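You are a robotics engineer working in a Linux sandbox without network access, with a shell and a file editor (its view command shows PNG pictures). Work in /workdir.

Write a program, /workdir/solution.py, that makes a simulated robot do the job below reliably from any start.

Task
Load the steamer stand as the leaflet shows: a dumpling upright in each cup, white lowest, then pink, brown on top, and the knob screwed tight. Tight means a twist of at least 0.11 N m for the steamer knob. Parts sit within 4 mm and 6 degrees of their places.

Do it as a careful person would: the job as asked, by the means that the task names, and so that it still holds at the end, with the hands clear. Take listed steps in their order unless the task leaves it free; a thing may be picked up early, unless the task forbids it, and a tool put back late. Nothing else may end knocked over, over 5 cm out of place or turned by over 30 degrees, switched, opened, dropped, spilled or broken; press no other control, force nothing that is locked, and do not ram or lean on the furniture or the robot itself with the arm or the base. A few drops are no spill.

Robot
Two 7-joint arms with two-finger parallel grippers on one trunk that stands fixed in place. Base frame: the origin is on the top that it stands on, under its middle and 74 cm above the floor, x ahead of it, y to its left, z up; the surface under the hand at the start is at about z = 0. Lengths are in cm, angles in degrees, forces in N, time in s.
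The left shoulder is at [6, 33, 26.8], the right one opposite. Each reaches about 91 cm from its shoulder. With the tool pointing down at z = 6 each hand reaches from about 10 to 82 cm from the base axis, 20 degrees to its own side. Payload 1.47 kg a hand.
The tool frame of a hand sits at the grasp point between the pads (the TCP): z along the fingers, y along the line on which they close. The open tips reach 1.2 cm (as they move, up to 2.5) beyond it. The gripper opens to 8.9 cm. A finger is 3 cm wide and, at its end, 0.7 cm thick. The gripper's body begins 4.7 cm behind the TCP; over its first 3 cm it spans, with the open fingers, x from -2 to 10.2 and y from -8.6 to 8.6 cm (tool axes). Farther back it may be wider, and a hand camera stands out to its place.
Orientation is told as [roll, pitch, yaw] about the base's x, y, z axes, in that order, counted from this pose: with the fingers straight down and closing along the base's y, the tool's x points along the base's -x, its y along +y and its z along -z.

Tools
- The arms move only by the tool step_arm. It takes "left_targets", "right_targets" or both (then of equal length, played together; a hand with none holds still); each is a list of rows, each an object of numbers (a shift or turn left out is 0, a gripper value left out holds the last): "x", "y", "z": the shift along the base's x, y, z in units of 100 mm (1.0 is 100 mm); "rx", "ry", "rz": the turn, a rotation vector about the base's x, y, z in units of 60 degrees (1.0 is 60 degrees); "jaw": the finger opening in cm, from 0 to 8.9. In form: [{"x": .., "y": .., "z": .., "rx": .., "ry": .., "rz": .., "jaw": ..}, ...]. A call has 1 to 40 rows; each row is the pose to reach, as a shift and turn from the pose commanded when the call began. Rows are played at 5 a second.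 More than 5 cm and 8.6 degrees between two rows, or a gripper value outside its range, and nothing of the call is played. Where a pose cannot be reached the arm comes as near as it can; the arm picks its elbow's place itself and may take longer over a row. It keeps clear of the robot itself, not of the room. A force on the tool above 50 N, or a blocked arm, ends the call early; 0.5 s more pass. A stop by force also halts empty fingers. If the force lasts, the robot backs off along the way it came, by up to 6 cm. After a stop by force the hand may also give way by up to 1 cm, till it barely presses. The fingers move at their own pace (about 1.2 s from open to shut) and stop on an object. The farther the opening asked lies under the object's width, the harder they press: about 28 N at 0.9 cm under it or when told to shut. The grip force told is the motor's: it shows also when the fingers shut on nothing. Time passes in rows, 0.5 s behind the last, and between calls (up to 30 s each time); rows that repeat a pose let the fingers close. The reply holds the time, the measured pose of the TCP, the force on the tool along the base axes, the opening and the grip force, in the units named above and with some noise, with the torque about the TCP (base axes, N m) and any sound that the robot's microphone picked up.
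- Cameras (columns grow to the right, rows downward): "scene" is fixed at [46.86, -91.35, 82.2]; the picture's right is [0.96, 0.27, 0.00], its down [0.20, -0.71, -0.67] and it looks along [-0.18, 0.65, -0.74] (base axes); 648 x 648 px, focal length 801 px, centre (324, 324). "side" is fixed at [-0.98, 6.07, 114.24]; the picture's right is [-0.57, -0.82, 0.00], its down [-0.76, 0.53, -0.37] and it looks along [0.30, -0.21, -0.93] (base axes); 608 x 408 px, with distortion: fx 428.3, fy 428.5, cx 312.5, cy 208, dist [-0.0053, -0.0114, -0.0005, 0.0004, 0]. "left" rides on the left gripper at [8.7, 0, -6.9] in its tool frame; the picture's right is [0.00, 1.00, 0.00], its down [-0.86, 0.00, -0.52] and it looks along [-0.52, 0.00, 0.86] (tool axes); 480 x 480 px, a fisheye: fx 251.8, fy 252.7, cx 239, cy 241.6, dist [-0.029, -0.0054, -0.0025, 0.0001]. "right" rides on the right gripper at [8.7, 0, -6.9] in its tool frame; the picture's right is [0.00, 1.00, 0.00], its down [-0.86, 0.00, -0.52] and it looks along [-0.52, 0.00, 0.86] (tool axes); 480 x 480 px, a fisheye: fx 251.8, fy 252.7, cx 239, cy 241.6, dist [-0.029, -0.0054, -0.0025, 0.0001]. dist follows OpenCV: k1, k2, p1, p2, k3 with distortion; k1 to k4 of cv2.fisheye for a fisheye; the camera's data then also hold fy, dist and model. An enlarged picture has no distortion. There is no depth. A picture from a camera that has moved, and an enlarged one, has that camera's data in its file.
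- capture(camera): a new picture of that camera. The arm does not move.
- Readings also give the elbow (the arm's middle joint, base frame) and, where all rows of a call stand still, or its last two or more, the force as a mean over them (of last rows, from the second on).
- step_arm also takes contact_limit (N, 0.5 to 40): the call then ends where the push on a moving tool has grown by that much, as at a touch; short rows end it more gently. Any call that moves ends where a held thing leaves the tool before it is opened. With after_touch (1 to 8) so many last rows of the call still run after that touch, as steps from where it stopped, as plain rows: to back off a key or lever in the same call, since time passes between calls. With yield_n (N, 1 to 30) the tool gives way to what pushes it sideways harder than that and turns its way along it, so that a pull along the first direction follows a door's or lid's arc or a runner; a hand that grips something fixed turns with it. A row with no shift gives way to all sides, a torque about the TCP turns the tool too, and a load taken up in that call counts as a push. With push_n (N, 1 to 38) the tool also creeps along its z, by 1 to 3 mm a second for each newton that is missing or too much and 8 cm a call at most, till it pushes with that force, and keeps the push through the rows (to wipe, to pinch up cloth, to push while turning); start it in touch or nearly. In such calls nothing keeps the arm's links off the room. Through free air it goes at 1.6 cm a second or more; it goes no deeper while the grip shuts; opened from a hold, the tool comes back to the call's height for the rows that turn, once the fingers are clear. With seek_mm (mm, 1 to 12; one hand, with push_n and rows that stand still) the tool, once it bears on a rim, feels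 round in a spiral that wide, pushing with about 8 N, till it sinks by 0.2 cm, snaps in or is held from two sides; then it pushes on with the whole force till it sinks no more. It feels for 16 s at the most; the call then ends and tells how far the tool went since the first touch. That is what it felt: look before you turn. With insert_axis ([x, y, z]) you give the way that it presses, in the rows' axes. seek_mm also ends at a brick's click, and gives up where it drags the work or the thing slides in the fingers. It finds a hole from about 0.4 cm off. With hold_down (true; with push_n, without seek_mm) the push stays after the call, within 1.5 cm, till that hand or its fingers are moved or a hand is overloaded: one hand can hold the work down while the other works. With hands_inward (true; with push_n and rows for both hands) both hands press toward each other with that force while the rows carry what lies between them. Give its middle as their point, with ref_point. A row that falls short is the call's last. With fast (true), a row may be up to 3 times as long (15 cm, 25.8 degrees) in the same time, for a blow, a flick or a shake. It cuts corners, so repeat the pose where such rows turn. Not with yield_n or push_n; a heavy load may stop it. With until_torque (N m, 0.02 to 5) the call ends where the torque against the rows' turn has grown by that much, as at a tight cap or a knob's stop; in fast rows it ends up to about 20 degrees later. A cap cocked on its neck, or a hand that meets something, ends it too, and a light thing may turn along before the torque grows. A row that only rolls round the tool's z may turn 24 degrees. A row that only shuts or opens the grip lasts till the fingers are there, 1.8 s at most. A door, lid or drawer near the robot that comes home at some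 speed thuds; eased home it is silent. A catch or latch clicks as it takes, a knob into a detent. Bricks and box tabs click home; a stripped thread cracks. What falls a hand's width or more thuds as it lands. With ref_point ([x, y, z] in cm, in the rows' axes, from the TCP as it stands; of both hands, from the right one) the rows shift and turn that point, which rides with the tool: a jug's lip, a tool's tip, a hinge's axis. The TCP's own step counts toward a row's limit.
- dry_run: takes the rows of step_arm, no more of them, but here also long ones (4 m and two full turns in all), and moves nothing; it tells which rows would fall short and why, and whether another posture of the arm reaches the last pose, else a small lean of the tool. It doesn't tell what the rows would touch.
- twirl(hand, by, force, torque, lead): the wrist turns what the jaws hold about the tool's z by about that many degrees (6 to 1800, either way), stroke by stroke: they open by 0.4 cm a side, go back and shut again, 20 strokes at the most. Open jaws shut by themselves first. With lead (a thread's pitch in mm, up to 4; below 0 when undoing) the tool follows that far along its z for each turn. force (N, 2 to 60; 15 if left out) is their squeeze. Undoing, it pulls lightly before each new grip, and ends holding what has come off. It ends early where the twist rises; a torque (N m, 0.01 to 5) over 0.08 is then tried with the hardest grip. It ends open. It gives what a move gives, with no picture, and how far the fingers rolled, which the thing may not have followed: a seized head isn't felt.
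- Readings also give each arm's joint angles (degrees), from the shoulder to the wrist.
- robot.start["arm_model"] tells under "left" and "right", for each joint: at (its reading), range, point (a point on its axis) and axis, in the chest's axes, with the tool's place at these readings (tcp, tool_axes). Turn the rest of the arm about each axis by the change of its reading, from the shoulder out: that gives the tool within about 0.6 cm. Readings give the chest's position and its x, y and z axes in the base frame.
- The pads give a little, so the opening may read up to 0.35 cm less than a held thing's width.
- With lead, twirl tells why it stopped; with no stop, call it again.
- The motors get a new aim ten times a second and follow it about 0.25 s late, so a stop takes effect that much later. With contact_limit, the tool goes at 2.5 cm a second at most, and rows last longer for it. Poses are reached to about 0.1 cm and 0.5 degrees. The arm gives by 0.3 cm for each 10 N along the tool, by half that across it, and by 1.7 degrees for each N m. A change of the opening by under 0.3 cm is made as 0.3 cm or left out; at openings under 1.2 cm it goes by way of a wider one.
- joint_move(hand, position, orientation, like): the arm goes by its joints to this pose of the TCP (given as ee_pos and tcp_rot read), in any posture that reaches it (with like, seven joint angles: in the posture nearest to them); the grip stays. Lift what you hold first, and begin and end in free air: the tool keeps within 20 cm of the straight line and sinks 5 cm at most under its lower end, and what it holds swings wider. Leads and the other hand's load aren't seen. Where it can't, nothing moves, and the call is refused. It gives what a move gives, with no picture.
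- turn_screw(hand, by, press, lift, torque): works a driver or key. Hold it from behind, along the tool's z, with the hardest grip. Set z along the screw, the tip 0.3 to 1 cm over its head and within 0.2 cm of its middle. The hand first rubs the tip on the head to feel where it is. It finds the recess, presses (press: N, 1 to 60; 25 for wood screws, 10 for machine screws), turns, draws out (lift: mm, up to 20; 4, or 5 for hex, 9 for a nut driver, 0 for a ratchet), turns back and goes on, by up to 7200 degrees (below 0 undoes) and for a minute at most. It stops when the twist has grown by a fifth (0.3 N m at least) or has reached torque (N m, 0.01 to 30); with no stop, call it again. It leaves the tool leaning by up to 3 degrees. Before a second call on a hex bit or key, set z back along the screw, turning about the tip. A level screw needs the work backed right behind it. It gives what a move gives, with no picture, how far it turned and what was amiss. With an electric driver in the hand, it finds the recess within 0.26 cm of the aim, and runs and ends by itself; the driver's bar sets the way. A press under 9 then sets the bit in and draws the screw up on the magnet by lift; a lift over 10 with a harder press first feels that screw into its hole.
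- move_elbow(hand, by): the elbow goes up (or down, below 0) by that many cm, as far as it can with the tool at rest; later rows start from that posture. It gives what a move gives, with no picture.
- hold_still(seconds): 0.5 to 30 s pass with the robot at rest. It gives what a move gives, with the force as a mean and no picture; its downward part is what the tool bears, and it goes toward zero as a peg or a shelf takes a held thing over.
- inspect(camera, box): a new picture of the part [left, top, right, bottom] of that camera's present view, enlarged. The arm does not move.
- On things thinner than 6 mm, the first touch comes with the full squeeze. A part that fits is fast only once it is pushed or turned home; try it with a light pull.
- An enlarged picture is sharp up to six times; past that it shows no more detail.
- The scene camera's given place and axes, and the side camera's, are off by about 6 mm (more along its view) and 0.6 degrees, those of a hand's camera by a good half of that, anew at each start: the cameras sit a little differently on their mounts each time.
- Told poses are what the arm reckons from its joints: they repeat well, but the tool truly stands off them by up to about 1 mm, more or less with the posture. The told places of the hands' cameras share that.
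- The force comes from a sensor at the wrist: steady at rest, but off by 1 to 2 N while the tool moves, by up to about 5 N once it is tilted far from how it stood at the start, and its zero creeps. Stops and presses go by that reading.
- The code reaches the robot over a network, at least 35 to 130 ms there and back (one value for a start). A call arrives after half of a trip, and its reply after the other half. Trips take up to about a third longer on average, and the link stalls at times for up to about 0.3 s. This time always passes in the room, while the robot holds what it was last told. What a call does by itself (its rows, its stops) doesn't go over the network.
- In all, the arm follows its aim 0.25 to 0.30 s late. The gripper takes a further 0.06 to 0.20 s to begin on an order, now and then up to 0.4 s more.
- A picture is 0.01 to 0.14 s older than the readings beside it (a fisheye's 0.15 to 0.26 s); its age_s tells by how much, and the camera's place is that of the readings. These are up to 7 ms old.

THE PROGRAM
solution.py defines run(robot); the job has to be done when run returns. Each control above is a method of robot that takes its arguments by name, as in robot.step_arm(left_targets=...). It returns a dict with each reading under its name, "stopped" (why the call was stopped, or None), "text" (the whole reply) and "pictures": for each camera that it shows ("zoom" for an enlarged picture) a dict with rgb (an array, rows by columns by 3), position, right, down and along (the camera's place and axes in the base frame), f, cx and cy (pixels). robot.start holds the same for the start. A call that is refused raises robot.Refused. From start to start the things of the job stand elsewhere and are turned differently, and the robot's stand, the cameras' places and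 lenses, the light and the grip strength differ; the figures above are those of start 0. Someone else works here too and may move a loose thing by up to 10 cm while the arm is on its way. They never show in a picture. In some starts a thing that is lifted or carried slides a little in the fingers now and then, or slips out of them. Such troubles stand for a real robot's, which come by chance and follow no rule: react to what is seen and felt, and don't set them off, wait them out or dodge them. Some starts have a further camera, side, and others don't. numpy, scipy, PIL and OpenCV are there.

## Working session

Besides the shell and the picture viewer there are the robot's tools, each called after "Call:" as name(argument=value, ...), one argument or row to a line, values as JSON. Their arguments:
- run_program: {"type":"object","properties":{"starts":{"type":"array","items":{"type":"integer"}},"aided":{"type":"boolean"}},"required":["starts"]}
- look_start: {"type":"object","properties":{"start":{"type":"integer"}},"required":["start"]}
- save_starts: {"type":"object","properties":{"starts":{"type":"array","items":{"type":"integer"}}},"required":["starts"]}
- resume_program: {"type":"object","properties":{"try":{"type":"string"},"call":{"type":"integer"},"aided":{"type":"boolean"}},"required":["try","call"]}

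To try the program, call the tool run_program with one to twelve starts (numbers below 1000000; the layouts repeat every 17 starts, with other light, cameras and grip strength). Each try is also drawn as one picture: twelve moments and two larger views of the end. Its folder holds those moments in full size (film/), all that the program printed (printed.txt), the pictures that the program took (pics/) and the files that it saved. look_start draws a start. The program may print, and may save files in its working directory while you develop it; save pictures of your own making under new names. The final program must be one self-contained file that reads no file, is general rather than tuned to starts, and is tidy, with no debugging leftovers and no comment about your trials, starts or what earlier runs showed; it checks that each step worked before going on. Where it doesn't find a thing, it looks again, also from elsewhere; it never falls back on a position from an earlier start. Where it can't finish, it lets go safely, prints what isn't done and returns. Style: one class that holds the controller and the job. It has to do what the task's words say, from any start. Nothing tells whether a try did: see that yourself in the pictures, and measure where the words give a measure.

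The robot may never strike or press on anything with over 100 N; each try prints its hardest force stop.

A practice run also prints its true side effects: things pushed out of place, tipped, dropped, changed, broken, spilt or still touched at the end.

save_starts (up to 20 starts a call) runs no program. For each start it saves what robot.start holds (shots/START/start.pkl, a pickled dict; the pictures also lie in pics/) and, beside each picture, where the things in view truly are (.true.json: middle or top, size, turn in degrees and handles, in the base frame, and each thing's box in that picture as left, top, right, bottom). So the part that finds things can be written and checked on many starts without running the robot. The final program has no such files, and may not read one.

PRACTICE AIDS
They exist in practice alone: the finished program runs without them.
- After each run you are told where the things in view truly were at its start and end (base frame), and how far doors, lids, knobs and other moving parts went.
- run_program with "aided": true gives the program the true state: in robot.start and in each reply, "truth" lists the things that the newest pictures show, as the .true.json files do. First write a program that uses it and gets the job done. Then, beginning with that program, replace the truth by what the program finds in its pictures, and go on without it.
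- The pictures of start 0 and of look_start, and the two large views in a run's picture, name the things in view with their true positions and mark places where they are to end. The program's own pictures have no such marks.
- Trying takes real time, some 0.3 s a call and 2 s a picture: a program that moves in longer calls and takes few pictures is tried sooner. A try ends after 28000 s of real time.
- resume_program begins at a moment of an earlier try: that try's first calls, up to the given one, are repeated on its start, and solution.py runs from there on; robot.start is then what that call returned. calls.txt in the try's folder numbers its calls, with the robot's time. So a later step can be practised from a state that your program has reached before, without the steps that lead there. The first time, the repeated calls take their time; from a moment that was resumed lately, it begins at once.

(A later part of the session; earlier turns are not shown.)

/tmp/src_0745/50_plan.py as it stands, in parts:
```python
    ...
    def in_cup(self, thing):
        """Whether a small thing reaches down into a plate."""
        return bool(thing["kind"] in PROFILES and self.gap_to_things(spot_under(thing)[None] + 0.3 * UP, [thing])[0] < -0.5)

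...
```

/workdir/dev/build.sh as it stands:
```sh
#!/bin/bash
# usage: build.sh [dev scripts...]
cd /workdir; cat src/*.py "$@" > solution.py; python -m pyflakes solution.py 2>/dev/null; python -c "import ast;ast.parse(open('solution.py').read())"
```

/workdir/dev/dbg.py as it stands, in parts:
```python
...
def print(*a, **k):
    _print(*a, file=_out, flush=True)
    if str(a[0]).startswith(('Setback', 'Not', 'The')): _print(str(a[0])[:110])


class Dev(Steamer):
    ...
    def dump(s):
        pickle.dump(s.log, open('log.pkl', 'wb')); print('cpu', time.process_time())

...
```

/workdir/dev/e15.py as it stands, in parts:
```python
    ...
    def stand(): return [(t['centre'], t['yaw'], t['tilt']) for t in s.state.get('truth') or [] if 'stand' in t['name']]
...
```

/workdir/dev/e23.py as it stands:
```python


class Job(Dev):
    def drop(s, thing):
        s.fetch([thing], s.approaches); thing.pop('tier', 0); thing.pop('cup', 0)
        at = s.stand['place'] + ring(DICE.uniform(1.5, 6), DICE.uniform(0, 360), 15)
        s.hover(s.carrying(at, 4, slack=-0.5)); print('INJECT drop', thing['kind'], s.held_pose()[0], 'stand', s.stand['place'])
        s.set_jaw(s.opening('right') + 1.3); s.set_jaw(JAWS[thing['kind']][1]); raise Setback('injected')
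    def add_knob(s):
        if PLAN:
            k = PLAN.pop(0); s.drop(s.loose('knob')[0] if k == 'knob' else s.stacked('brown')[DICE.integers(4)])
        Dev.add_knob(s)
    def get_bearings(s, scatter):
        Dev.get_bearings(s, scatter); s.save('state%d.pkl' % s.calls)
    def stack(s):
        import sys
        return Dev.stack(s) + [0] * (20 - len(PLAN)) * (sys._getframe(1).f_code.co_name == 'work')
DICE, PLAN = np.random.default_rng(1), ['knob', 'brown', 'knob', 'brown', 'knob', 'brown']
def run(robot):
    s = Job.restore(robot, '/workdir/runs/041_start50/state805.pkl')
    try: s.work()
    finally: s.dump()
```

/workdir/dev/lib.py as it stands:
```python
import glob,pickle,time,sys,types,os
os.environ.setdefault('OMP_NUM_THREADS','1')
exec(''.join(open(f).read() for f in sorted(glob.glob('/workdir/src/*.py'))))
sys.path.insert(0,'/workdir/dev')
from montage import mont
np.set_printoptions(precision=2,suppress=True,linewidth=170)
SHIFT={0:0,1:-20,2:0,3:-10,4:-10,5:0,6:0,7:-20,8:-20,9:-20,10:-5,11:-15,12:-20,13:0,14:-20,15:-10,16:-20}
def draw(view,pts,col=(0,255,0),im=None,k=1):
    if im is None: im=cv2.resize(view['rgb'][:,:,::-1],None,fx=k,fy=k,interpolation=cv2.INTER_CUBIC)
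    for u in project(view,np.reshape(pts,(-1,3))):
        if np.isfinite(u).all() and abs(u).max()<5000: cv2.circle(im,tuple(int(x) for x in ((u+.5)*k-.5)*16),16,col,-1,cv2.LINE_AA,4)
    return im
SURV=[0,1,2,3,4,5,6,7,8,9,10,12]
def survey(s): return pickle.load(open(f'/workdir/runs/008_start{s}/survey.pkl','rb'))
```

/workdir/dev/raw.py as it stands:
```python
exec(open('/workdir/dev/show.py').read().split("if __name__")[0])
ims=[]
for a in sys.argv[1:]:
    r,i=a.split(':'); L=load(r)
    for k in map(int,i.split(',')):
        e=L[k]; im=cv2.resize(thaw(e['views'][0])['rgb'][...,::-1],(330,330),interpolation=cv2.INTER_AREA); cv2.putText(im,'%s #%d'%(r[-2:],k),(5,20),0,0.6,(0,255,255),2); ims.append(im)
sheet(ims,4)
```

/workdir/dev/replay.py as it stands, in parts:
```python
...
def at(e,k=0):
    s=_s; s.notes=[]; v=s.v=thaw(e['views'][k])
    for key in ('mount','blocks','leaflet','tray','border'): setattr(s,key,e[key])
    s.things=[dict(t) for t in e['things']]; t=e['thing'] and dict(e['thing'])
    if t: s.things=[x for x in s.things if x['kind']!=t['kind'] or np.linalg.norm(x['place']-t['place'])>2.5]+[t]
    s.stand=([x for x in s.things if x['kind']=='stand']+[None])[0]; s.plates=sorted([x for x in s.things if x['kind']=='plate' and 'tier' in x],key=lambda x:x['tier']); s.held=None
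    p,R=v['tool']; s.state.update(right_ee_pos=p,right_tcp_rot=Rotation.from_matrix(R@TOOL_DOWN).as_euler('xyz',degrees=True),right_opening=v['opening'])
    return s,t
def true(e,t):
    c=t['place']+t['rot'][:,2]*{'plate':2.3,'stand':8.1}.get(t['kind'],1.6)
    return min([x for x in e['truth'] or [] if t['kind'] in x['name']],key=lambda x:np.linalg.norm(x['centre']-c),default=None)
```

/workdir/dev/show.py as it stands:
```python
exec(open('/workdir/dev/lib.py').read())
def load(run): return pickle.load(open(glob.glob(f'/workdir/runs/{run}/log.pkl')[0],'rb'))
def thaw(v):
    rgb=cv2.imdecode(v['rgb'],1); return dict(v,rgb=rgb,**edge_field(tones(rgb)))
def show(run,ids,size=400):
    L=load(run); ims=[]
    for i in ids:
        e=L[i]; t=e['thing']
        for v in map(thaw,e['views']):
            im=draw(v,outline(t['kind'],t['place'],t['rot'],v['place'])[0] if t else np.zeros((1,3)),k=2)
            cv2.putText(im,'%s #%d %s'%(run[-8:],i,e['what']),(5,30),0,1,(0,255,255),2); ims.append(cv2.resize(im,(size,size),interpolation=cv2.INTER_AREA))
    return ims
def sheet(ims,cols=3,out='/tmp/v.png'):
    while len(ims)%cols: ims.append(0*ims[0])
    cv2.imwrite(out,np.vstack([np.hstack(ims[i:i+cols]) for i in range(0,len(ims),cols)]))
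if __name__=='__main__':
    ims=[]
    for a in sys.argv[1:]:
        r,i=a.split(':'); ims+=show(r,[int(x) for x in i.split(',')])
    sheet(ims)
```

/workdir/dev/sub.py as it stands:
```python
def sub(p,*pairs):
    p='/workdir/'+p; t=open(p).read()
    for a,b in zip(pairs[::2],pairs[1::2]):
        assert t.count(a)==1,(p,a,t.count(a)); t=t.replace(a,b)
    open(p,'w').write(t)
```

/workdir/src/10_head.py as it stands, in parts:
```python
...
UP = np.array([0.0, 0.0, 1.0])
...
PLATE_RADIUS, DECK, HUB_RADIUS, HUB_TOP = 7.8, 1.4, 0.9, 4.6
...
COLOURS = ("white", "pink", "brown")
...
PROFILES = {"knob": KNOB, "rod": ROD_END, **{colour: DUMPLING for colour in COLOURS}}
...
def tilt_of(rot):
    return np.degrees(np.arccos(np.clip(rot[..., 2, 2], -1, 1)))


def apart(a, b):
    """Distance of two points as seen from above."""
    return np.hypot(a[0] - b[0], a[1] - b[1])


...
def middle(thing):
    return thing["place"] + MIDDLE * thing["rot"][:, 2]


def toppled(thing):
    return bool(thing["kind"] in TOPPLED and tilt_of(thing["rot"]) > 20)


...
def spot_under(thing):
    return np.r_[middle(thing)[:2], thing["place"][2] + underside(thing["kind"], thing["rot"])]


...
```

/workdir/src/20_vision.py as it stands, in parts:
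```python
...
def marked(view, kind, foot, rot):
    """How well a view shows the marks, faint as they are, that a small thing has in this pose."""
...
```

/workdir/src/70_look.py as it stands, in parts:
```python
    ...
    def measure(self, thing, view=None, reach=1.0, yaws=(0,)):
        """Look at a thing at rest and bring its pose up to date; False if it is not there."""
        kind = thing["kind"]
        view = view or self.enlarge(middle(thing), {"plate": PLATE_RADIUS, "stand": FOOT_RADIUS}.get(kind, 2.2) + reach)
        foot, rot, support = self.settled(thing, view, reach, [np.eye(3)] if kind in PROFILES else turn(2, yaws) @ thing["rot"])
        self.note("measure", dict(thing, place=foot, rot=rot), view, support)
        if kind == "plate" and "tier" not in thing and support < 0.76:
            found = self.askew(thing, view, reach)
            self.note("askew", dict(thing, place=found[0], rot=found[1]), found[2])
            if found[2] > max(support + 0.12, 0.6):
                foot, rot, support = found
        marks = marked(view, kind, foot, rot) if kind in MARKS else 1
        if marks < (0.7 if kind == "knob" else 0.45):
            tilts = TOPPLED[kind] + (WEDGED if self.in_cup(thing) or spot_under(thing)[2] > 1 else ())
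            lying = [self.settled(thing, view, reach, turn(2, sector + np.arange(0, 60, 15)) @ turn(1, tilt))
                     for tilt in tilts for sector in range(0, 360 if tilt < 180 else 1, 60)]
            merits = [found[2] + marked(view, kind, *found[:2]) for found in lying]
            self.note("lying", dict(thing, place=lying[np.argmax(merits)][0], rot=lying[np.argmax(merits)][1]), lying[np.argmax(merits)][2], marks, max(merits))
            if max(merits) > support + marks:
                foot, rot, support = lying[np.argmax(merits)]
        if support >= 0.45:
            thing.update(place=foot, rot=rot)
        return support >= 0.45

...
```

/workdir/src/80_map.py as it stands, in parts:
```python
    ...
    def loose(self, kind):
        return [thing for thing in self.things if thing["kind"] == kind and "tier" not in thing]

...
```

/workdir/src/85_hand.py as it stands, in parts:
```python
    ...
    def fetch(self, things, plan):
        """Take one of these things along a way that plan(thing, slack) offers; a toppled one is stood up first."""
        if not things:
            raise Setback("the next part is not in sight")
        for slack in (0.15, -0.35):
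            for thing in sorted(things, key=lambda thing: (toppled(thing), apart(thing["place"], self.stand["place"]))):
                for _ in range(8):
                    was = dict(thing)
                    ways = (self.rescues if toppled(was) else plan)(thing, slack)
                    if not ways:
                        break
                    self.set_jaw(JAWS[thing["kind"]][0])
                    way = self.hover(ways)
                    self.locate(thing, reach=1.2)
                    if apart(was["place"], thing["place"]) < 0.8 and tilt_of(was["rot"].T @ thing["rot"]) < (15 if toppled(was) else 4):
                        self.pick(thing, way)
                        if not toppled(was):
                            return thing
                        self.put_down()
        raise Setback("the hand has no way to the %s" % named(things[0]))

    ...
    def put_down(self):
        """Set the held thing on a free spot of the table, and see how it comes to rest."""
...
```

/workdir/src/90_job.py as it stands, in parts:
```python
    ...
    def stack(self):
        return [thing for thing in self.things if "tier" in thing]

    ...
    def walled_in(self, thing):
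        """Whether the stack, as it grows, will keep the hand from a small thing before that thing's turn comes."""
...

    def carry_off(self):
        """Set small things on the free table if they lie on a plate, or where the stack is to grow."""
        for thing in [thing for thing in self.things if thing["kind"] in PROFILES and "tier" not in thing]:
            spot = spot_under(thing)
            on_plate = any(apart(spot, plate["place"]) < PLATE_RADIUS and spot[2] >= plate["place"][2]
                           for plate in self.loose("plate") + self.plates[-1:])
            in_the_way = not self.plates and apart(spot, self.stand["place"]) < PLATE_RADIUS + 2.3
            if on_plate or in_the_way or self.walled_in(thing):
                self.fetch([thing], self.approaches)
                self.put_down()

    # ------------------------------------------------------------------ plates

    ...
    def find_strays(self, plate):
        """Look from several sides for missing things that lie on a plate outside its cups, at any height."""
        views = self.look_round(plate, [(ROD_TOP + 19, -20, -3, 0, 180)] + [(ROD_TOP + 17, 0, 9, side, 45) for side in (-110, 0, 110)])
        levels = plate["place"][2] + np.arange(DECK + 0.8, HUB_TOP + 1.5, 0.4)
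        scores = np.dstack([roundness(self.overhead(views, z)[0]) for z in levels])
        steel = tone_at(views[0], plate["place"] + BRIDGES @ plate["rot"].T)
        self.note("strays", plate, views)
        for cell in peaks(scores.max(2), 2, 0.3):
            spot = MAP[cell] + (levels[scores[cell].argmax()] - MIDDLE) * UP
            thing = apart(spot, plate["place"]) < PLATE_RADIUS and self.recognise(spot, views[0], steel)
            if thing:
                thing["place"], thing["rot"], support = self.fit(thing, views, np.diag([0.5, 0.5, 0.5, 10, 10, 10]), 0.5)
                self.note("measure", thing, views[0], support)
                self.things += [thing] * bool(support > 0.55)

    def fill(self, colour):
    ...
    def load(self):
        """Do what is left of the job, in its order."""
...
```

```bash
cd /workdir; grep -v "reviewed\|measure  #[0-9]* brown\|lying    no" runs/042_start50/log.txt | head -90 | cut -c1-175
```

```text
1089.5 c816 map      #0 16 counter -79.89999999999982 leaflet [ 54.8 -55. ] st(27,-36)
1094.1 c819 measure  #1 plate [ 27.06 -36.25  10.38] sup 0.91 est-true [-0.04 -0.05 -0.02] tilt 0/0 dyaw -0
1094.1 c819 lying    LYING tilt 36 head 32 sup 0.86 upmarks 0.25 merit 1.08 est-true [0.12 0.14 0.4 ] tilt 36/0
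1114.2 c831 strays   #6 4
1114.2 c831 tint     knob [-0.82  0.   -0.01]
1114.2 c831 measure  #7 knob [ 29.85 -37.07  12.  ] sup 0.92 tilt 0
1114.2 c831 measure  #8 knob [ 29.89 -37.09  11.81] sup 0.89 tilt 1
1114.2 c831 tint     steel [-0.24  0.01  0.02]
SAVED state831.pkl t 1114.2 call 831
1135.2 c845 gripped  brown w 2.75 g 7.3 F [-0.9, -0.1, 2.0] T [-0.04, -0.09, 0.01]
1139.5 c848 held     #12 brown [ 30.89 -33.47  17.58] sup 0.70 est-true [0.07 0.2  0.18] tilt 1/10
1142.8 c851 held     #13 brown [ 37.5  -18.92   7.15] sup 0.75 est-true [0.17 0.15 0.15] tilt 1/11
1149.2 c853   STOP step_arm stopped in row 12 (right hand): the force on the tool changed by as much as was asked; the comm [37.54, -18.83, 4.53] w 2.72 g 4.1
1159.6 c862 measure  #15 knob [ 29.82 -37.19  11.8 ] sup 0.94 tilt 0
1161.5 c864 measure  #16 knob [ 29.78 -37.11  11.8 ] sup 0.86 tilt 0
1163.4 c865   STOP step_arm stopped in row 5 (right hand): the force on the tool changed by as much as was asked; the comma [29.83, -37.19, 17.37] w 4.28 g 0.4
Setback: the fingers met something on their way to the knob.
1180.2 c880 map      #17 16 counter -79.89999999999982 leaflet [ 54.8 -55. ] st(27,-36) br(37,-19)
1184.8 c883 measure  #18 plate [ 27.01 -36.27  10.38] sup 0.91 est-true [ 0.01  0.03 -0.02] tilt 0/0 dyaw -0
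1202.1 c895 strays   #22 4
1202.1 c895 tint     knob [-0.8   0.01 -0.02]
1202.1 c895 measure  #23 knob [ 29.8  -37.15  12.  ] sup 0.96 tilt 0
1202.1 c895 measure  #24 knob [ 29.79 -37.18  11.8 ] sup 0.92 tilt 1
1202.1 c895 tint     steel [-0.23  0.01  0.02]
SAVED state895.pkl t 1202.1 call 895
1219.5 c905 gripped  brown w 2.86 g 8.9 F [-0.2, -0.2, -0.7] T [0.07, -0.07, 0.01]
1223.2 c908 held     #27 brown [ 29.83 -40.32  17.68] sup 0.95 est-true [ 0.03 -0.01 -0.02] tilt 0/0
1227.4 c911 held     #28 brown [ 44.95 -26.61   7.14] sup 0.95 est-true [-0.05 -0.01 -0.06] tilt 0/0
1244.1 c921 measure  #30 knob [ 29.46 -37.08  11.79] sup 0.93 tilt 0
1245.9 c923 measure  #31 knob [ 29.47 -37.06  11.79] sup 0.91 tilt 0
1250.7 c926 gripped  knob w 2.96 g 27.5 F [-0.4, -0.1, -0.7] T [0.04, -0.09, 0.0]
1254.4 c929 held     #32 knob [ 29.47 -37.05  18.87] sup 0.96 tilt 1
1258.8 c933 held     #33 knob [ 25.5  -16.02   7.15] sup 0.99 tilt 0
1269.8 c939 measure  #34 knob [ 25.55 -16.05   0.  ] sup 0.97 tilt 0
1282.5 c949 gripped  brown w 2.79 g 8.4 F [-0.4, 0.0, -0.7] T [0.01, -0.04, 0.0]
1286.2 c952 held     #37 brown [ 37.12 -19.08   7.01] sup 0.95 est-true [0.01 0.03 0.01] tilt 0/0
1289.9 c955 measure  #38 plate [ 27.01 -36.27  10.43] sup 0.79 est-true [0.01 0.03 0.03] tilt 0/0 dyaw -0
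1292.4 c957 held     #39 brown [ 30.8  -33.65  14.6 ] sup 0.93 est-true [0.   0.05 0.1 ] tilt 0/0
1292.4 c958 measure  #40 plate [ 27.   -36.24  10.4 ] sup 0.88 est-true [-0.    0.06  0.  ] tilt 0/0 dyaw -0
1295.4 c960 lowered  brown [ 30.85 -33.56  10.66] [ 30.74 -33.53  11.17] w 2.79 g 8.0 F [-0.5, 0.1, -0.9] T [-0.01, -0.06, 0.01]
1300.5 c965 measure  #41 plate [ 27.02 -36.26  10.42] sup 0.86 est-true [0.02 0.04 0.02] tilt 0/0 dyaw 0
1300.5 c965 placed   seen 0.06 off 0.12 out 0.05 side -0.10 tilt 0 z 12.3
1313.3 c975 gripped  brown w 2.86 g 9.0 F [-0.6, -0.2, -0.7] T [-0.03, -0.07, 0.02]
1317.2 c978 held     #45 brown [ 45.06 -26.44   7.12] sup 0.93 est-true [-0.02 -0.02  0.02] tilt 1/1
1320.5 c981 measure  #46 plate [ 27.03 -36.22  10.43] sup 0.76 est-true [0.03 0.08 0.03] tilt 0/0 dyaw 0
1322.1 c983 held     #47 brown [ 29.77 -40.04  14.71] sup 0.88 est-true [0.07 0.05 0.11] tilt 0/2
1322.1 c984 measure  #48 plate [ 27.05 -36.18  10.42] sup 0.70 est-true [0.05 0.12 0.02] tilt 0/0 dyaw 0
1325.3 c986 lowered  brown [ 29.74 -40.03  10.66] [ 29.62 -40.07  11.13] w 2.86 g 8.8 F [-0.4, 0.2, -0.9] T [-0.04, -0.03, 0.02]
1330.4 c991 measure  #49 plate [ 27.03 -36.21  10.43] sup 0.81 est-true [ 0.03 -0.01  0.03] tilt 0/0 dyaw -0
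1330.4 c991 placed   seen 0.16 off 0.19 out 0.19 side 0.04 tilt 0 z 12.3
1334.2 c994 measure  #51 plate [ 27.   -36.24  10.39] sup 0.97 est-true [-0.   -0.04 -0.01] tilt 0/0 dyaw -0
1344.6 c1000 measure  #56 knob [ 25.54 -16.05   0.  ] sup 0.97 tilt 0
1346.4 c1002 measure  #57 knob [ 25.57 -16.09   0.  ] sup 0.95 tilt 0
1351.2 c1005 gripped  knob w 2.92 g 27.6 F [-0.4, -0.2, -0.3] T [0.05, -0.07, 0.0]
1354.9 c1008 held     #58 knob [ 25.52 -16.09   6.97] sup 0.99 tilt 1
INJECT drop knob [ 30.64 -37.4   19.02] stand [ 27.   -36.24   0.  ]
Setback: injected.
1378.6 c1029 map      #59 16 counter -79.89999999999982 leaflet [ 54.8 -55. ] st(27,-36)
1384.3 c1032 measure  #60 plate [ 26.98 -36.25  10.37] sup 0.90 est-true [-0.02 -0.05 -0.03] tilt 0/0 dyaw -0
1405.1 c1044 strays   #65 4
1405.1 c1044 tint     knob [-0.85  0.01 -0.  ]
1405.1 c1044 measure  #66 knob [ 30.87 -37.4   11.6 ] sup 0.94 tilt 0
1405.1 c1044 measure  #67 knob [ 30.85 -37.33  11.79] sup 0.94 tilt 1
1405.1 c1044 tint     white [-0.26  0.01  0.04]
SAVED state1044.pkl t 1405.1 call 1044
1415.5 c1049 measure  #68 knob [ 30.85 -37.27  11.78] sup 0.91 tilt 0
1417.4 c1051 measure  #69 knob [ 30.86 -37.22  11.78] sup 0.85 tilt 0
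1419.7 c1052   STOP step_arm stopped in row 7 (right hand): the force on the tool changed by as much as was asked; the comma [30.91, -37.22, 16.6] w 4.39 g 0.0
Setback: the fingers met something on their way to the knob.
1437.0 c1067 map      #70 16 counter -79.89999999999982 leaflet [ 54.8 -55. ] st(27,-36)
1441.8 c1070 measure  #71 plate [ 26.73 -36.21  10.39] sup 0.88 est-true [ 0.03 -0.01 -0.01] tilt 0/0 dyaw 0
1462.8 c1082 strays   #76 4
1462.8 c1082 tint     knob [-0.88  0.02 -0.  ]
1462.8 c1082 measure  #77 knob [ 30.43 -37.39  12.  ] sup 0.93 tilt 0
1462.8 c1082 measure  #78 knob [ 30.49 -37.48  11.78] sup 0.93 tilt 1
1462.8 c1082 tint     white [-0.27  0.02  0.04]
SAVED state1082.pkl t 1462.8 call 1082
1472.6 c1087 measure  #79 knob [ 30.49 -37.39  11.77] sup 0.90 tilt 0
1474.5 c1089 measure  #80 knob [ 30.52 -37.37  11.77] sup 0.82 tilt 0
1476.7 c1090   STOP step_arm stopped in row 7 (right hand): the force on the tool changed by as much as was asked; the comma [30.57, -37.38, 16.54] w 4.39 g 0.0
Setback: the fingers met something on their way to the knob.
1494.2 c1105 map      #81 16 counter -79.89999999999982 leaflet [ 54.8 -55. ] st(27,-36)
1498.8 c1108 measure  #82 plate [ 26.5  -36.18  10.38] sup 0.88 est-true [ 0.    0.02 -0.02] tilt 0/0 dyaw 0
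1519.6 c1120 strays   #87 4
1519.6 c1120 tint     knob [-0.85  0.01 -0.01]
1519.6 c1120 measure  #88 knob [ 30.12 -37.59  12.  ] sup 0.91 tilt 0
1519.6 c1120 measure  #89 knob [ 30.14 -37.61  11.81] sup 0.93 tilt 1
1519.6 c1120 tint     white [-0.25  0.02  0.03]
SAVED state1120.pkl t 1519.6 call 1120
1531.0 c1125 measure  #90 knob [ 30.17 -37.63  11.79] sup 0.92 tilt 0
```

```bash
cd /workdir; nproc; cat > dev/t24.py <<'E'
exec(open('/workdir/dev/replay.py').read())
from multiprocessing import Pool
def one(r):
    out=[]
    try: L=load(r)
    except Exception: return out
    for k,e in enumerate(L):
        if e['what']=='measure' and e['thing']['kind'] in COLOURS and 'lying' in e and e['truth'] and 'border' in e:
            s,t=at(e); T=true(e,t)
            if not T or np.linalg.norm(t['place']+1.6*UP-T['centre'])>1.5: continue
            cup=s.in_cup(t)
            s.measure(t,s.v,0.9); n=s.notes
            if n[-1][0]=='lying': out.append((T['tilt'],round(n[-1][4]-n[-1][3]-n[0][3],2),round(n[-1][3],2),round(tilt_of(n[-1][1]['rot'])),t['kind'],cup,r,k))
    return out
R=[os.path.basename(p) for p in sorted(glob.glob('/workdir/runs/03[4-9]_*')+glob.glob('/workdir/runs/04*'))]
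A=sum(Pool(4).map(one,R,1),[])
pickle.dump(A,open('/tmp/t24.pkl','wb'))
up=sorted([a for a in A if a[0]<15],key=lambda a:-a[1]); ly=sorted([a for a in A if a[0]>=15],key=lambda a:a[1])
print(len(up),len(ly))
for a in up[:14]+ly[:14]: print(*a)
E
timeout 570 python dev/t24.py
```

```text
2
109 69
0 0.56 -0.2 31 white True 039_start41 45
0 0.36 0.2 43 brown True 039_start37 133
0 0.04 0.24 69 pink True 039_start43 80
0 0.03 0.23 36 brown True 041_start50 195
0 0.03 0.26 36 brown True 041_start50 203
0 0.01 0.23 36 brown True 041_start50 227
0 0.01 0.25 36 brown True 042_start50 2
0 -0.0 0.23 35 brown True 039_start45 162
0 -0.04 0.43 67 white True 041_start49 44
0 -0.04 0.29 35 brown True 042_start50 105
0 -0.05 0.33 36 brown True 041_start50 186
0 -0.05 0.29 36 brown True 041_start50 219
0 -0.06 0.3 34 brown True 039_start43 142
0 -0.06 0.38 61 brown True 039_start45 165
137 -0.06 0.2 139 white False 041_start50 30
137 -0.03 0.21 140 white False 041_start50 54
132 0.02 0.08 134 white False 041_start49 76
137 0.03 0.19 138 white False 041_start50 31
137 0.17 -0.08 148 brown False 036_start3 11
28 0.18 0.37 134 white True 041_start48 82
136 0.3 0.3 140 white False 039_start39 15
28 0.31 0.15 108 white True 041_start48 81
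137 0.35 0.17 114 white True 041_start49 67
39 0.43 -0.06 30 white True 041_start46 34
39 0.43 -0.12 66 white True 041_start46 49
39 0.46 -0.1 63 white True 041_start46 27
39 0.47 -0.09 63 white True 041_start46 42
39 0.48 -0.23 33 white True 041_start46 29
```

```bash
cd /workdir; python dev/raw.py 039_start41:45 039_start37:133 039_start43:80 041_start50:195,30,54 041_start49:76 036_start3:11; grep -A1 "#45 " runs/039_start41/log.txt | cut -c1-150;  grep -A1 "#133 " runs/039_start37/log.txt | cut -c1-150
```

```text
 260.9 c197 measure  #45 white [ 24.11 -24.55   1.46] sup 0.84 est-true [ 0.41  0.95 -0.04] tilt 0/0
 260.9 c197 lying    LYING tilt 106 head 165 sup 0.71 upmarks -0.20 merit 0.93 est-true [ 0.62  0.79 -0.08] tilt 106/0
 598.5 c448 measure  #133 brown [ 16.85 -12.04  10.66] sup 0.66 est-true [ 0.45  0.56 -0.04] tilt 0/0
 598.5 c448 lying    no tilt 107 head 117 sup 0.64 upmarks 0.20 merit 0.78 est-true [-0.11  0.59  0.01] tilt 107/0
```

View /tmp/v.png

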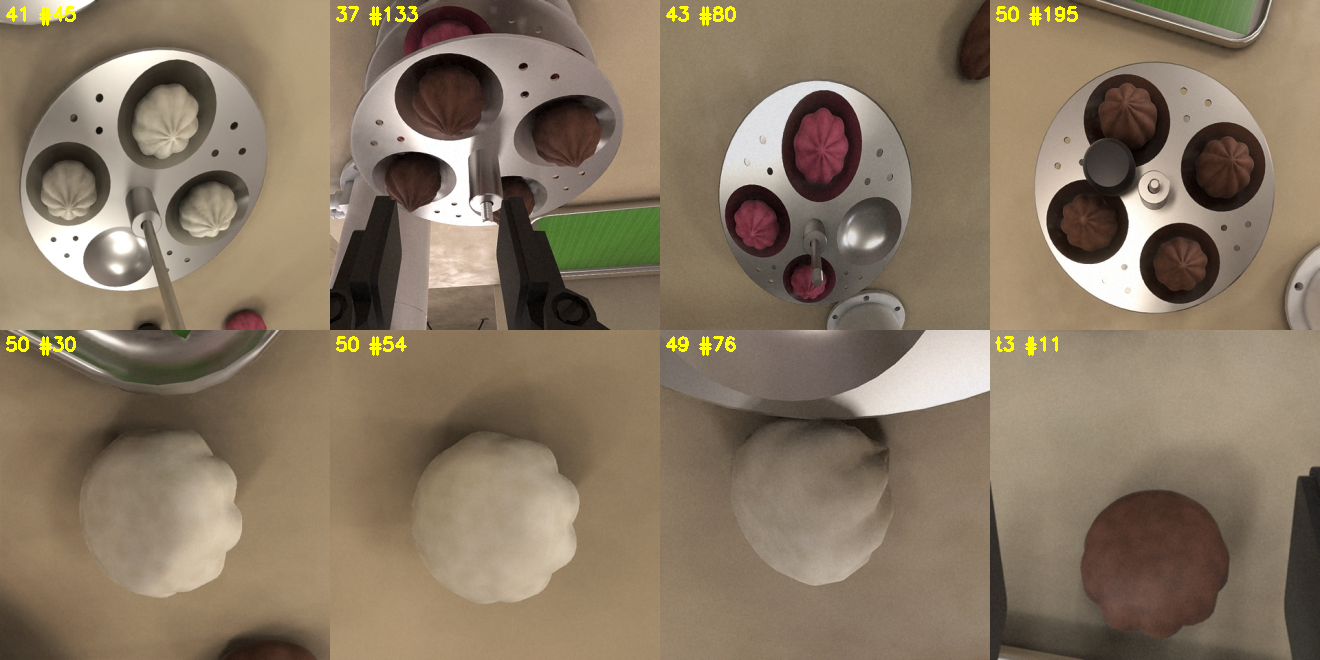

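```bash
cd /workdir; python - <<'E'
exec(open('dev/sub.py').read())
sub('src/70_look.py','''            merits = [found[2] + marked(view, kind, *found[:2]) for found in lying]
''','''            # A slight lean has to be plain to see, and a toppled thing most likely lies as it was last seen.
            merits = [agreed + marked(view, kind, place, axes) - 0.15 * (tilt_of(axes) < 80)
                      + 0.15 * (toppled(thing) and axes[:, 2] @ thing["rot"][:, 2] > 0.9) for place, axes, agreed in lying]
''')
t=open('src/90_job.py').read()
a=t.index('    def carry_off('); b=t.index('    # ------------------------------------------------------------------ plates')
t=t[:a]+'''    def misplaced(self, thing):
        """Whether a small thing lies loose on a plate, or where the stack is to grow."""
        if thing["kind"] not in PROFILES or "tier" in thing:
            return False
        spot = spot_under(thing)
        on_plate = any(apart(spot, plate["place"]) < PLATE_RADIUS and spot[2] >= plate["place"][2]
                       for plate in self.loose("plate") + self.plates[-1:])
        in_the_way = not self.plates and apart(spot, self.stand["place"]) < PLATE_RADIUS + 2.3
        return on_plate or in_the_way or self.walled_in(thing)

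    def carry_off(self):
        """Set all misplaced things on the free table."""
        left = list(filter(self.misplaced, self.things))
        while left:
            taken = self.fetch(left, self.approaches)
            left = [thing for thing in left if thing is not taken]
            self.put_down()

'''+t[b:]
open('src/90_job.py','w').write(t)
sub('src/90_job.py','''                self.things += [thing] * bool(support > 0.55)
''','''                if support > 0.55:
                    self.things.append(thing)
                    # Its neighbours are in the fingers' way: they come off the plate too.
                    for other in [other for other in self.stack() if "cup" in other and other["tier"] == plate.get("tier")]:
                        if apart(other["place"], middle(thing)) < 4.5:
                            del other["tier"], other["cup"]
''')
sub('src/85_hand.py','for slack in (0.15, -0.35):','for slack in (0.15, -0.1, -0.35):','key=lambda thing: (toppled(thing), apart(thing["place"], self.stand["place"]))):','key=lambda thing: (thing["kind"] == "knob", toppled(thing), apart(thing["place"], self.stand["place"]))):')
E
sed -i "s#041_start50/state805#041_start50/state805#" dev/e23.py; dev/build.sh dev/dbg.py dev/e23.py
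```

```text
(no output)
```

Call:
resume_program(
  try="041_start50",
  call=805,
  aided=true,
)

```text
start 50: the program ran to its end; ended at 1750 s after 471 calls; force stops 0; side effects: none; picture: runs/043_start50/film.png
truly, at the start (base frame, cm): steamer stand middle [27.5, -36.4, 8.1], turned -88.0 degrees; steamer plate middle [11.4, -16.6, 2.3], turned 10.0 degrees; white dumpling middle [16.4, -31.6, 1.6], turned 34.0 degrees; white dumpling middle [48.5, -61.9, 2.0], turned -59.0 degrees; white dumpling middle [9.0, -61.4, 1.6], turned -89.0 degrees; white dumpling middle [33.1, -62.7, 2.0], turned 177.0 degrees; steamer plate middle [43.6, -2.3, 2.3], turned -82.0 degrees; pink dumpling middle [17.9, -64.3, 1.6], turned 112.0 degrees; pink dumpling middle [30.4, -55.9, 2.0], turned 164.0 degrees; pink dumpling middle [36.1, -47.2, 1.6], turned -125.0 degrees; pink dumpling middle [31.5, -75.8, 1.6], turned -3.0 degrees; steamer plate middle [45.5, -22.2, 2.3], turned -50.0 degrees; brown dumpling middle [16.0, -45.3, 1.6], turned 177.0 degrees; brown dumpling middle [66.3, -59.8, 1.6], turned 46.0 degrees; brown dumpling middle [9.8, -44.3, 1.6], turned -141.0 degrees; brown dumpling middle [60.1, -69.4, 1.6], turned -63.0 degrees
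truly, at the end (base frame, cm): steamer stand middle [27.0, -36.2, 8.1], turned -88.0 degrees; steamer plate middle [27.0, -36.2, 8.1], turned 35.0 degrees; white dumpling middle [29.8, -40.0, 3.1], turned 71.0 degrees; white dumpling middle [23.4, -38.9, 3.1], turned -34.0 degrees; white dumpling middle [24.4, -32.4, 3.1], turned 20.0 degrees; white dumpling middle [30.8, -33.5, 3.1], turned -138.0 degrees; steamer plate middle [27.0, -36.2, 12.7], turned -54.0 degrees; pink dumpling middle [23.2, -38.8, 7.7], turned 85.0 degrees; pink dumpling middle [24.4, -32.5, 7.7], turned -68.0 degrees; pink dumpling middle [30.9, -33.5, 7.7], turned -70.0 degrees; pink dumpling middle [29.7, -40.0, 7.7], turned -63.0 degrees; steamer plate middle [27.0, -36.2, 3.5], turned -144.0 degrees; brown dumpling middle [30.8, -33.2, 12.3], turned -113.0 degrees; brown dumpling middle [23.3, -38.9, 12.3], turned 149.0 degrees; brown dumpling middle [24.3, -32.5, 12.3], turned -82.0 degrees; brown dumpling middle [29.8, -40.1, 12.3], turned 128.0 degrees
Setback: injected.
Setback: the knob is not on the rod.
Setback: the knob is not on the rod.
Setback: the knob is not on the rod.
Setback: the knob is not on the rod.
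Setback: the knob is not on the rod.
Setback: the knob is not on the rod.
Not done: the knob.
```

```bash
cd /workdir; grep -v "reviewed\|measure  #[0-9]* brown\|lying    no" runs/043_start50/log.txt | grep -A14 INJECT | cut -c1-175; python - <<'E'
exec(open('/workdir/dev/show.py').read().split("if __name__")[0])
L=load('043_start50'); M=[e for e in L if e['what']=='map']; S=[e for e in L if e['what']=='strays']
sheet([cv2.resize(thaw(v)['rgb'][...,::-1],(400,400),interpolation=cv2.INTER_AREA) for v in M[1]['views']+S[1]['views'][:3]],4)
E
```

```text
INJECT drop knob [ 30.68 -37.38  18.98] stand [ 27.07 -36.23   0.  ]
       SOUND heard: thud
Setback: injected.
1317.6 c987 map      #48 16 counter -79.89999999999982 leaflet [ 54.8 -55. ] st(27,-36)
1322.2 c990 measure  #49 plate [ 27.01 -36.22  10.37] sup 0.94 est-true [ 0.01 -0.02 -0.03] tilt 0/0 dyaw 0
1322.2 c990 lying    LYING tilt 140 head 19 sup 0.87 upmarks -0.00 merit 0.87 est-true [ 0.34  0.24 -0.36] tilt 140/20
1346.2 c1002 strays   #54 4
1346.2 c1002 tint     white [-0.3   0.02  0.04]
1346.2 c1002 tint     steel [0.01 0.01 0.02]
SAVED state1002.pkl t 1346.2 call 1002
1355.2 c1007 lying    LYING tilt 32 head 179 sup 0.81 upmarks 0.21 merit 1.25 est-true [0.04 0.1  0.14] tilt 32/20
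1362.1 c1011 lying    LYING tilt 19 head -168 sup 0.86 upmarks 0.21 merit 1.65 est-true [0.08 0.   0.15] tilt 19/20
1367.3 c1013 lying    LYING tilt 22 head -177 sup 0.75 upmarks 0.43 merit 1.41 est-true [0.1  0.03 0.21] tilt 22/20
1376.0 c1016 gripped  brown w 2.79 g 7.0 F [-0.6, -0.1, -0.5] T [0.04, -0.1, 0.01]
1379.7 c1019 held     #58 brown [ 30.83 -39.53  18.25] sup 0.85 est-true [0.18 0.04 0.25] tilt 20/18
```

View /tmp/v.png

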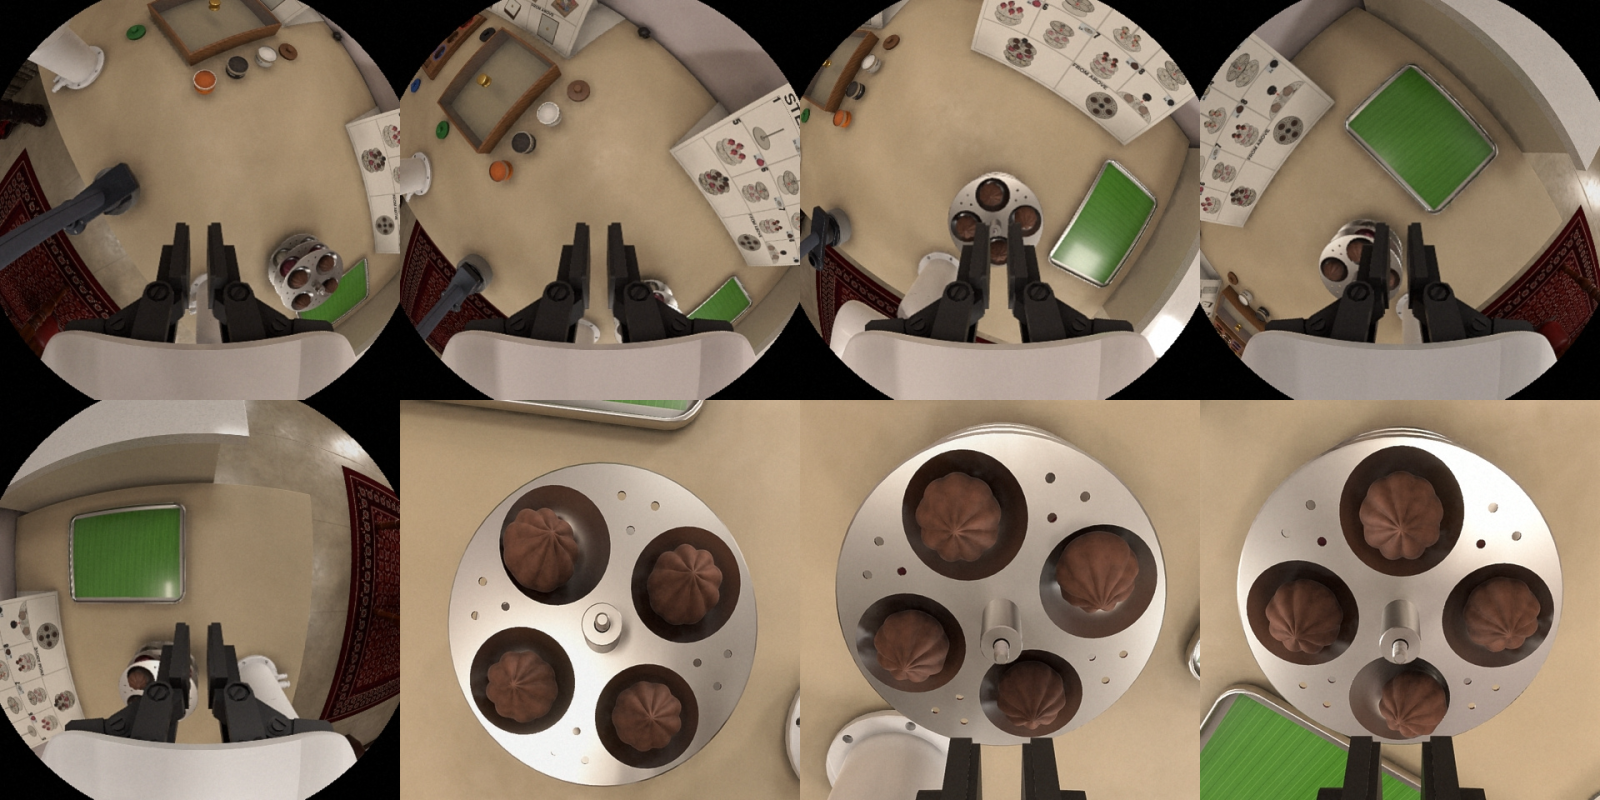

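```bash
cd /workdir; sed -i "s/^DICE, PLAN = .*/DICE, PLAN = np.random.default_rng(2), ['brown', 'brown', 'brown', 'brown', 'brown', 'knob']/" dev/e23.py; dev/build.sh dev/dbg.py dev/e23.py
```

```text
(no output)
```

Call:
resume_program(
  try="041_start50",
  call=805,
  aided=true,
)

```text
start 50: the program ran to its end; ended at 2144 s after 755 calls; force stops 0; side effects: none; picture: runs/044_start50/film.png
truly, at the start (base frame, cm): steamer stand middle [27.5, -36.4, 8.1], turned -88.0 degrees; steamer plate middle [11.4, -16.6, 2.3], turned 10.0 degrees; white dumpling middle [16.4, -31.6, 1.6], turned 34.0 degrees; white dumpling middle [48.5, -61.9, 2.0], turned -59.0 degrees; white dumpling middle [9.0, -61.4, 1.6], turned -89.0 degrees; white dumpling middle [33.1, -62.7, 2.0], turned 177.0 degrees; steamer plate middle [43.6, -2.3, 2.3], turned -82.0 degrees; pink dumpling middle [17.9, -64.3, 1.6], turned 112.0 degrees; pink dumpling middle [30.4, -55.9, 2.0], turned 164.0 degrees; pink dumpling middle [36.1, -47.2, 1.6], turned -125.0 degrees; pink dumpling middle [31.5, -75.8, 1.6], turned -3.0 degrees; steamer plate middle [45.5, -22.2, 2.3], turned -50.0 degrees; brown dumpling middle [16.0, -45.3, 1.6], turned 177.0 degrees; brown dumpling middle [66.3, -59.8, 1.6], turned 46.0 degrees; brown dumpling middle [9.8, -44.3, 1.6], turned -141.0 degrees; brown dumpling middle [60.1, -69.4, 1.6], turned -63.0 degrees
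truly, at the end (base frame, cm): steamer stand middle [27.0, -36.2, 8.1], turned -88.0 degrees; steamer plate middle [27.0, -36.2, 8.1], turned 35.0 degrees; white dumpling middle [29.8, -40.0, 3.1], turned 71.0 degrees; white dumpling middle [23.4, -38.9, 3.1], turned -34.0 degrees; white dumpling middle [24.4, -32.4, 3.1], turned 20.0 degrees; white dumpling middle [30.8, -33.5, 3.1], turned -138.0 degrees; steamer plate middle [27.0, -36.2, 12.7], turned -58.0 degrees; pink dumpling middle [23.2, -38.8, 7.7], turned 85.0 degrees; pink dumpling middle [24.4, -32.5, 7.7], turned -68.0 degrees; pink dumpling middle [30.9, -33.5, 7.7], turned -70.0 degrees; pink dumpling middle [29.7, -40.0, 7.7], turned -63.0 degrees; steamer plate middle [27.0, -36.2, 3.5], turned -144.0 degrees; brown dumpling middle [30.8, -33.7, 12.3], turned -114.0 degrees; brown dumpling middle [23.0, -38.6, 12.3], turned 153.0 degrees; brown dumpling middle [38.1, -44.2, 1.4], turned -45.0 degrees; brown dumpling middle [24.4, -32.3, 12.3], turned 173.0 degrees
Setback: injected.
Setback: the stand is not where it was.
Setback: injected.
Setback: injected.
Setback: the fingers did not get hold of the brown dumpling.
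Setback: the fingers did not get hold of the brown dumpling.
Setback: the fingers did not get hold of the brown dumpling.
Setback: the fingers did not get hold of the brown dumpling.
Setback: the fingers did not get hold of the brown dumpling.
Setback: the fingers did not get hold of the brown dumpling.
Not done: the brown dumplings, the knob.
```

```bash
cd /workdir; grep -v "reviewed\|lying    no\|tint" runs/044_start50/log.txt > /tmp/l.txt; grep -B12 -A3 "stand is not" /tmp/l.txt | cut -c1-150; grep -n "INJECT\|strays" /tmp/l.txt; grep -m2 -B9 "did not get" /tmp/l.txt | cut -c1-150
```

```text
1425.5 c1040 measure  #64 brown [ 43.5  -22.32   0.  ] sup 0.86 est-true [-0.   -0.02  0.  ] tilt 0/0
1433.4 c1046 measure  #65 brown [ 43.45 -22.28   0.  ] sup 0.84 est-true [-0.05  0.02  0.  ] tilt 0/0
1435.3 c1048 measure  #66 brown [ 43.45 -22.25   0.  ] sup 0.80 est-true [-0.05  0.05  0.  ] tilt 0/0
1440.1 c1051 gripped  brown w 2.89 g 8.4 F [-0.3, 0.0, 0.3] T [0.0, -0.06, 0.01]
1443.8 c1054 held     #67 brown [ 43.37 -22.27   7.02] sup 0.88 est-true [-0.   -0.05  0.02] tilt 1/0
1446.3 c1057 held     #68 brown [ 43.46 -22.01   7.12] sup 0.93 est-true [-0.01  0.01  0.02] tilt 1/1
1457.6 c1063 measure  #69 brown [ 43.54 -21.97   0.  ] sup 0.84 est-true [-0.06  0.03  0.  ] tilt 0/0
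1461.0 c1067 measure  #70 brown [ 43.5  -21.95   0.  ] sup 0.84 est-true [-0.1   0.05  0.  ] tilt 0/0
1462.9 c1069 measure  #71 brown [ 43.55 -21.96   0.  ] sup 0.79 est-true [-0.05  0.04  0.  ] tilt 0/0
1467.5 c1072 gripped  brown w 2.89 g 8.5 F [0.0, -0.4, 0.1] T [0.03, 0.01, -0.01]
1471.3 c1075 held     #72 brown [ 43.56 -21.91   7.02] sup 0.86 est-true [-0.02  0.    0.02] tilt 1/0
1475.2 c1078 measure  #73 plate [ 27.14 -36.16  10.45] sup 0.37 est-true [0.14 0.04 0.05] tilt 0/0 dyaw 6
Setback: the stand is not where it was.
1481.4 c1083 held     #74 brown [ 43.45 -23.54   7.14] sup 0.95 est-true [-0.02 -0.02  0.04] tilt 1/1
1492.5 c1089 measure  #75 brown [ 43.5  -23.54   0.  ] sup 0.85 est-true [-0.   -0.04  0.  ] tilt 0/0
1503.1 c1100 map      #76 17 counter -79.89999999999982 leaflet [ 54.8 -55. ] st(27,-36) kn(26,-16) br(43,-23)
7:1115.9 c831 strays   #6 4
60:INJECT drop brown [ 28.13 -38.86  19.03] stand [ 27.01 -36.19   0.  ]
130:INJECT drop brown [ 25.47 -37.31  19.  ] stand [ 26.98 -36.17   0.  ]
137:1612.4 c1179 strays   #102 4
218:INJECT drop brown [ 29.21 -35.39  19.03] stand [ 27.   -36.18   0.  ]
1924.1 c1400 measure  #163 plate [ 27.   -36.19  10.4 ] sup 0.93 est-true [-0.    0.01 -0.  ] tilt 0/0 dyaw 0
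1924.1 c1400 measure  #164 brown [ 30.82 -33.68  10.66] sup 0.85 est-true [ 0.02  0.02 -0.04] tilt 0/0
1924.1 c1400 measure  #165 brown [ 24.38 -32.29  10.66] sup 0.88 est-true [-0.02  0.01 -0.04] tilt 0/0
1924.1 c1400 measure  #166 brown [ 23.03 -38.58  10.66] sup 0.82 est-true [ 0.03  0.02 -0.04] tilt 0/0
SAVED state1400.pkl t 1924.1 call 1400
1935.5 c1406 measure  #167 brown [ 37.59 -44.18   0.  ] sup 0.73 est-true [-0.51  0.02  0.2 ] tilt 0/137
1938.4 c1408 measure  #168 brown [ 37.54 -44.13   0.  ] sup 0.50 est-true [-0.56  0.07  0.2 ] tilt 0/137
1938.4 c1408 lying    LYING tilt 138 head 47 sup 0.85 upmarks 0.33 merit 1.03 est-true [0.1  0.   0.08] tilt 138/137
1943.3 c1411 gripped  brown w 2.48 g 0.2 F [-0.8, -1.0, -0.5] T [0.17, -0.11, -0.05]
Setback: the fingers did not get hold of the brown dumpling.
--
1963.5 c1429 measure  #170 plate [ 26.99 -36.19  10.38] sup 0.93 est-true [-0.01  0.01 -0.02] tilt 0/0 dyaw 0
1963.5 c1429 measure  #171 brown [ 30.81 -33.69  10.66] sup 0.86 est-true [ 0.01  0.01 -0.04] tilt 0/0
1963.5 c1429 measure  #172 brown [ 24.39 -32.29  10.66] sup 0.88 est-true [-0.01  0.01 -0.04] tilt 0/0
1963.5 c1429 measure  #173 brown [ 23.02 -38.58  10.66] sup 0.83 est-true [ 0.02  0.02 -0.04] tilt 0/0
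SAVED state1429.pkl t 1963.5 call 1429
1974.7 c1435 measure  #174 brown [ 37.59 -44.19   0.  ] sup 0.72 est-true [-0.51  0.01  0.2 ] tilt 0/137
1977.6 c1437 measure  #175 brown [ 37.53 -44.11   0.  ] sup 0.53 est-true [-0.57  0.09  0.2 ] tilt 0/137
1977.6 c1437 lying    LYING tilt 138 head 47 sup 0.86 upmarks 0.34 merit 1.06 est-true [0.09 0.02 0.08] tilt 138/137
1982.3 c1440 gripped  brown w 2.48 g 0.1 F [-1.0, -1.1, -0.3] T [0.18, -0.15, -0.06]
Setback: the fingers did not get hold of the brown dumpling.
```

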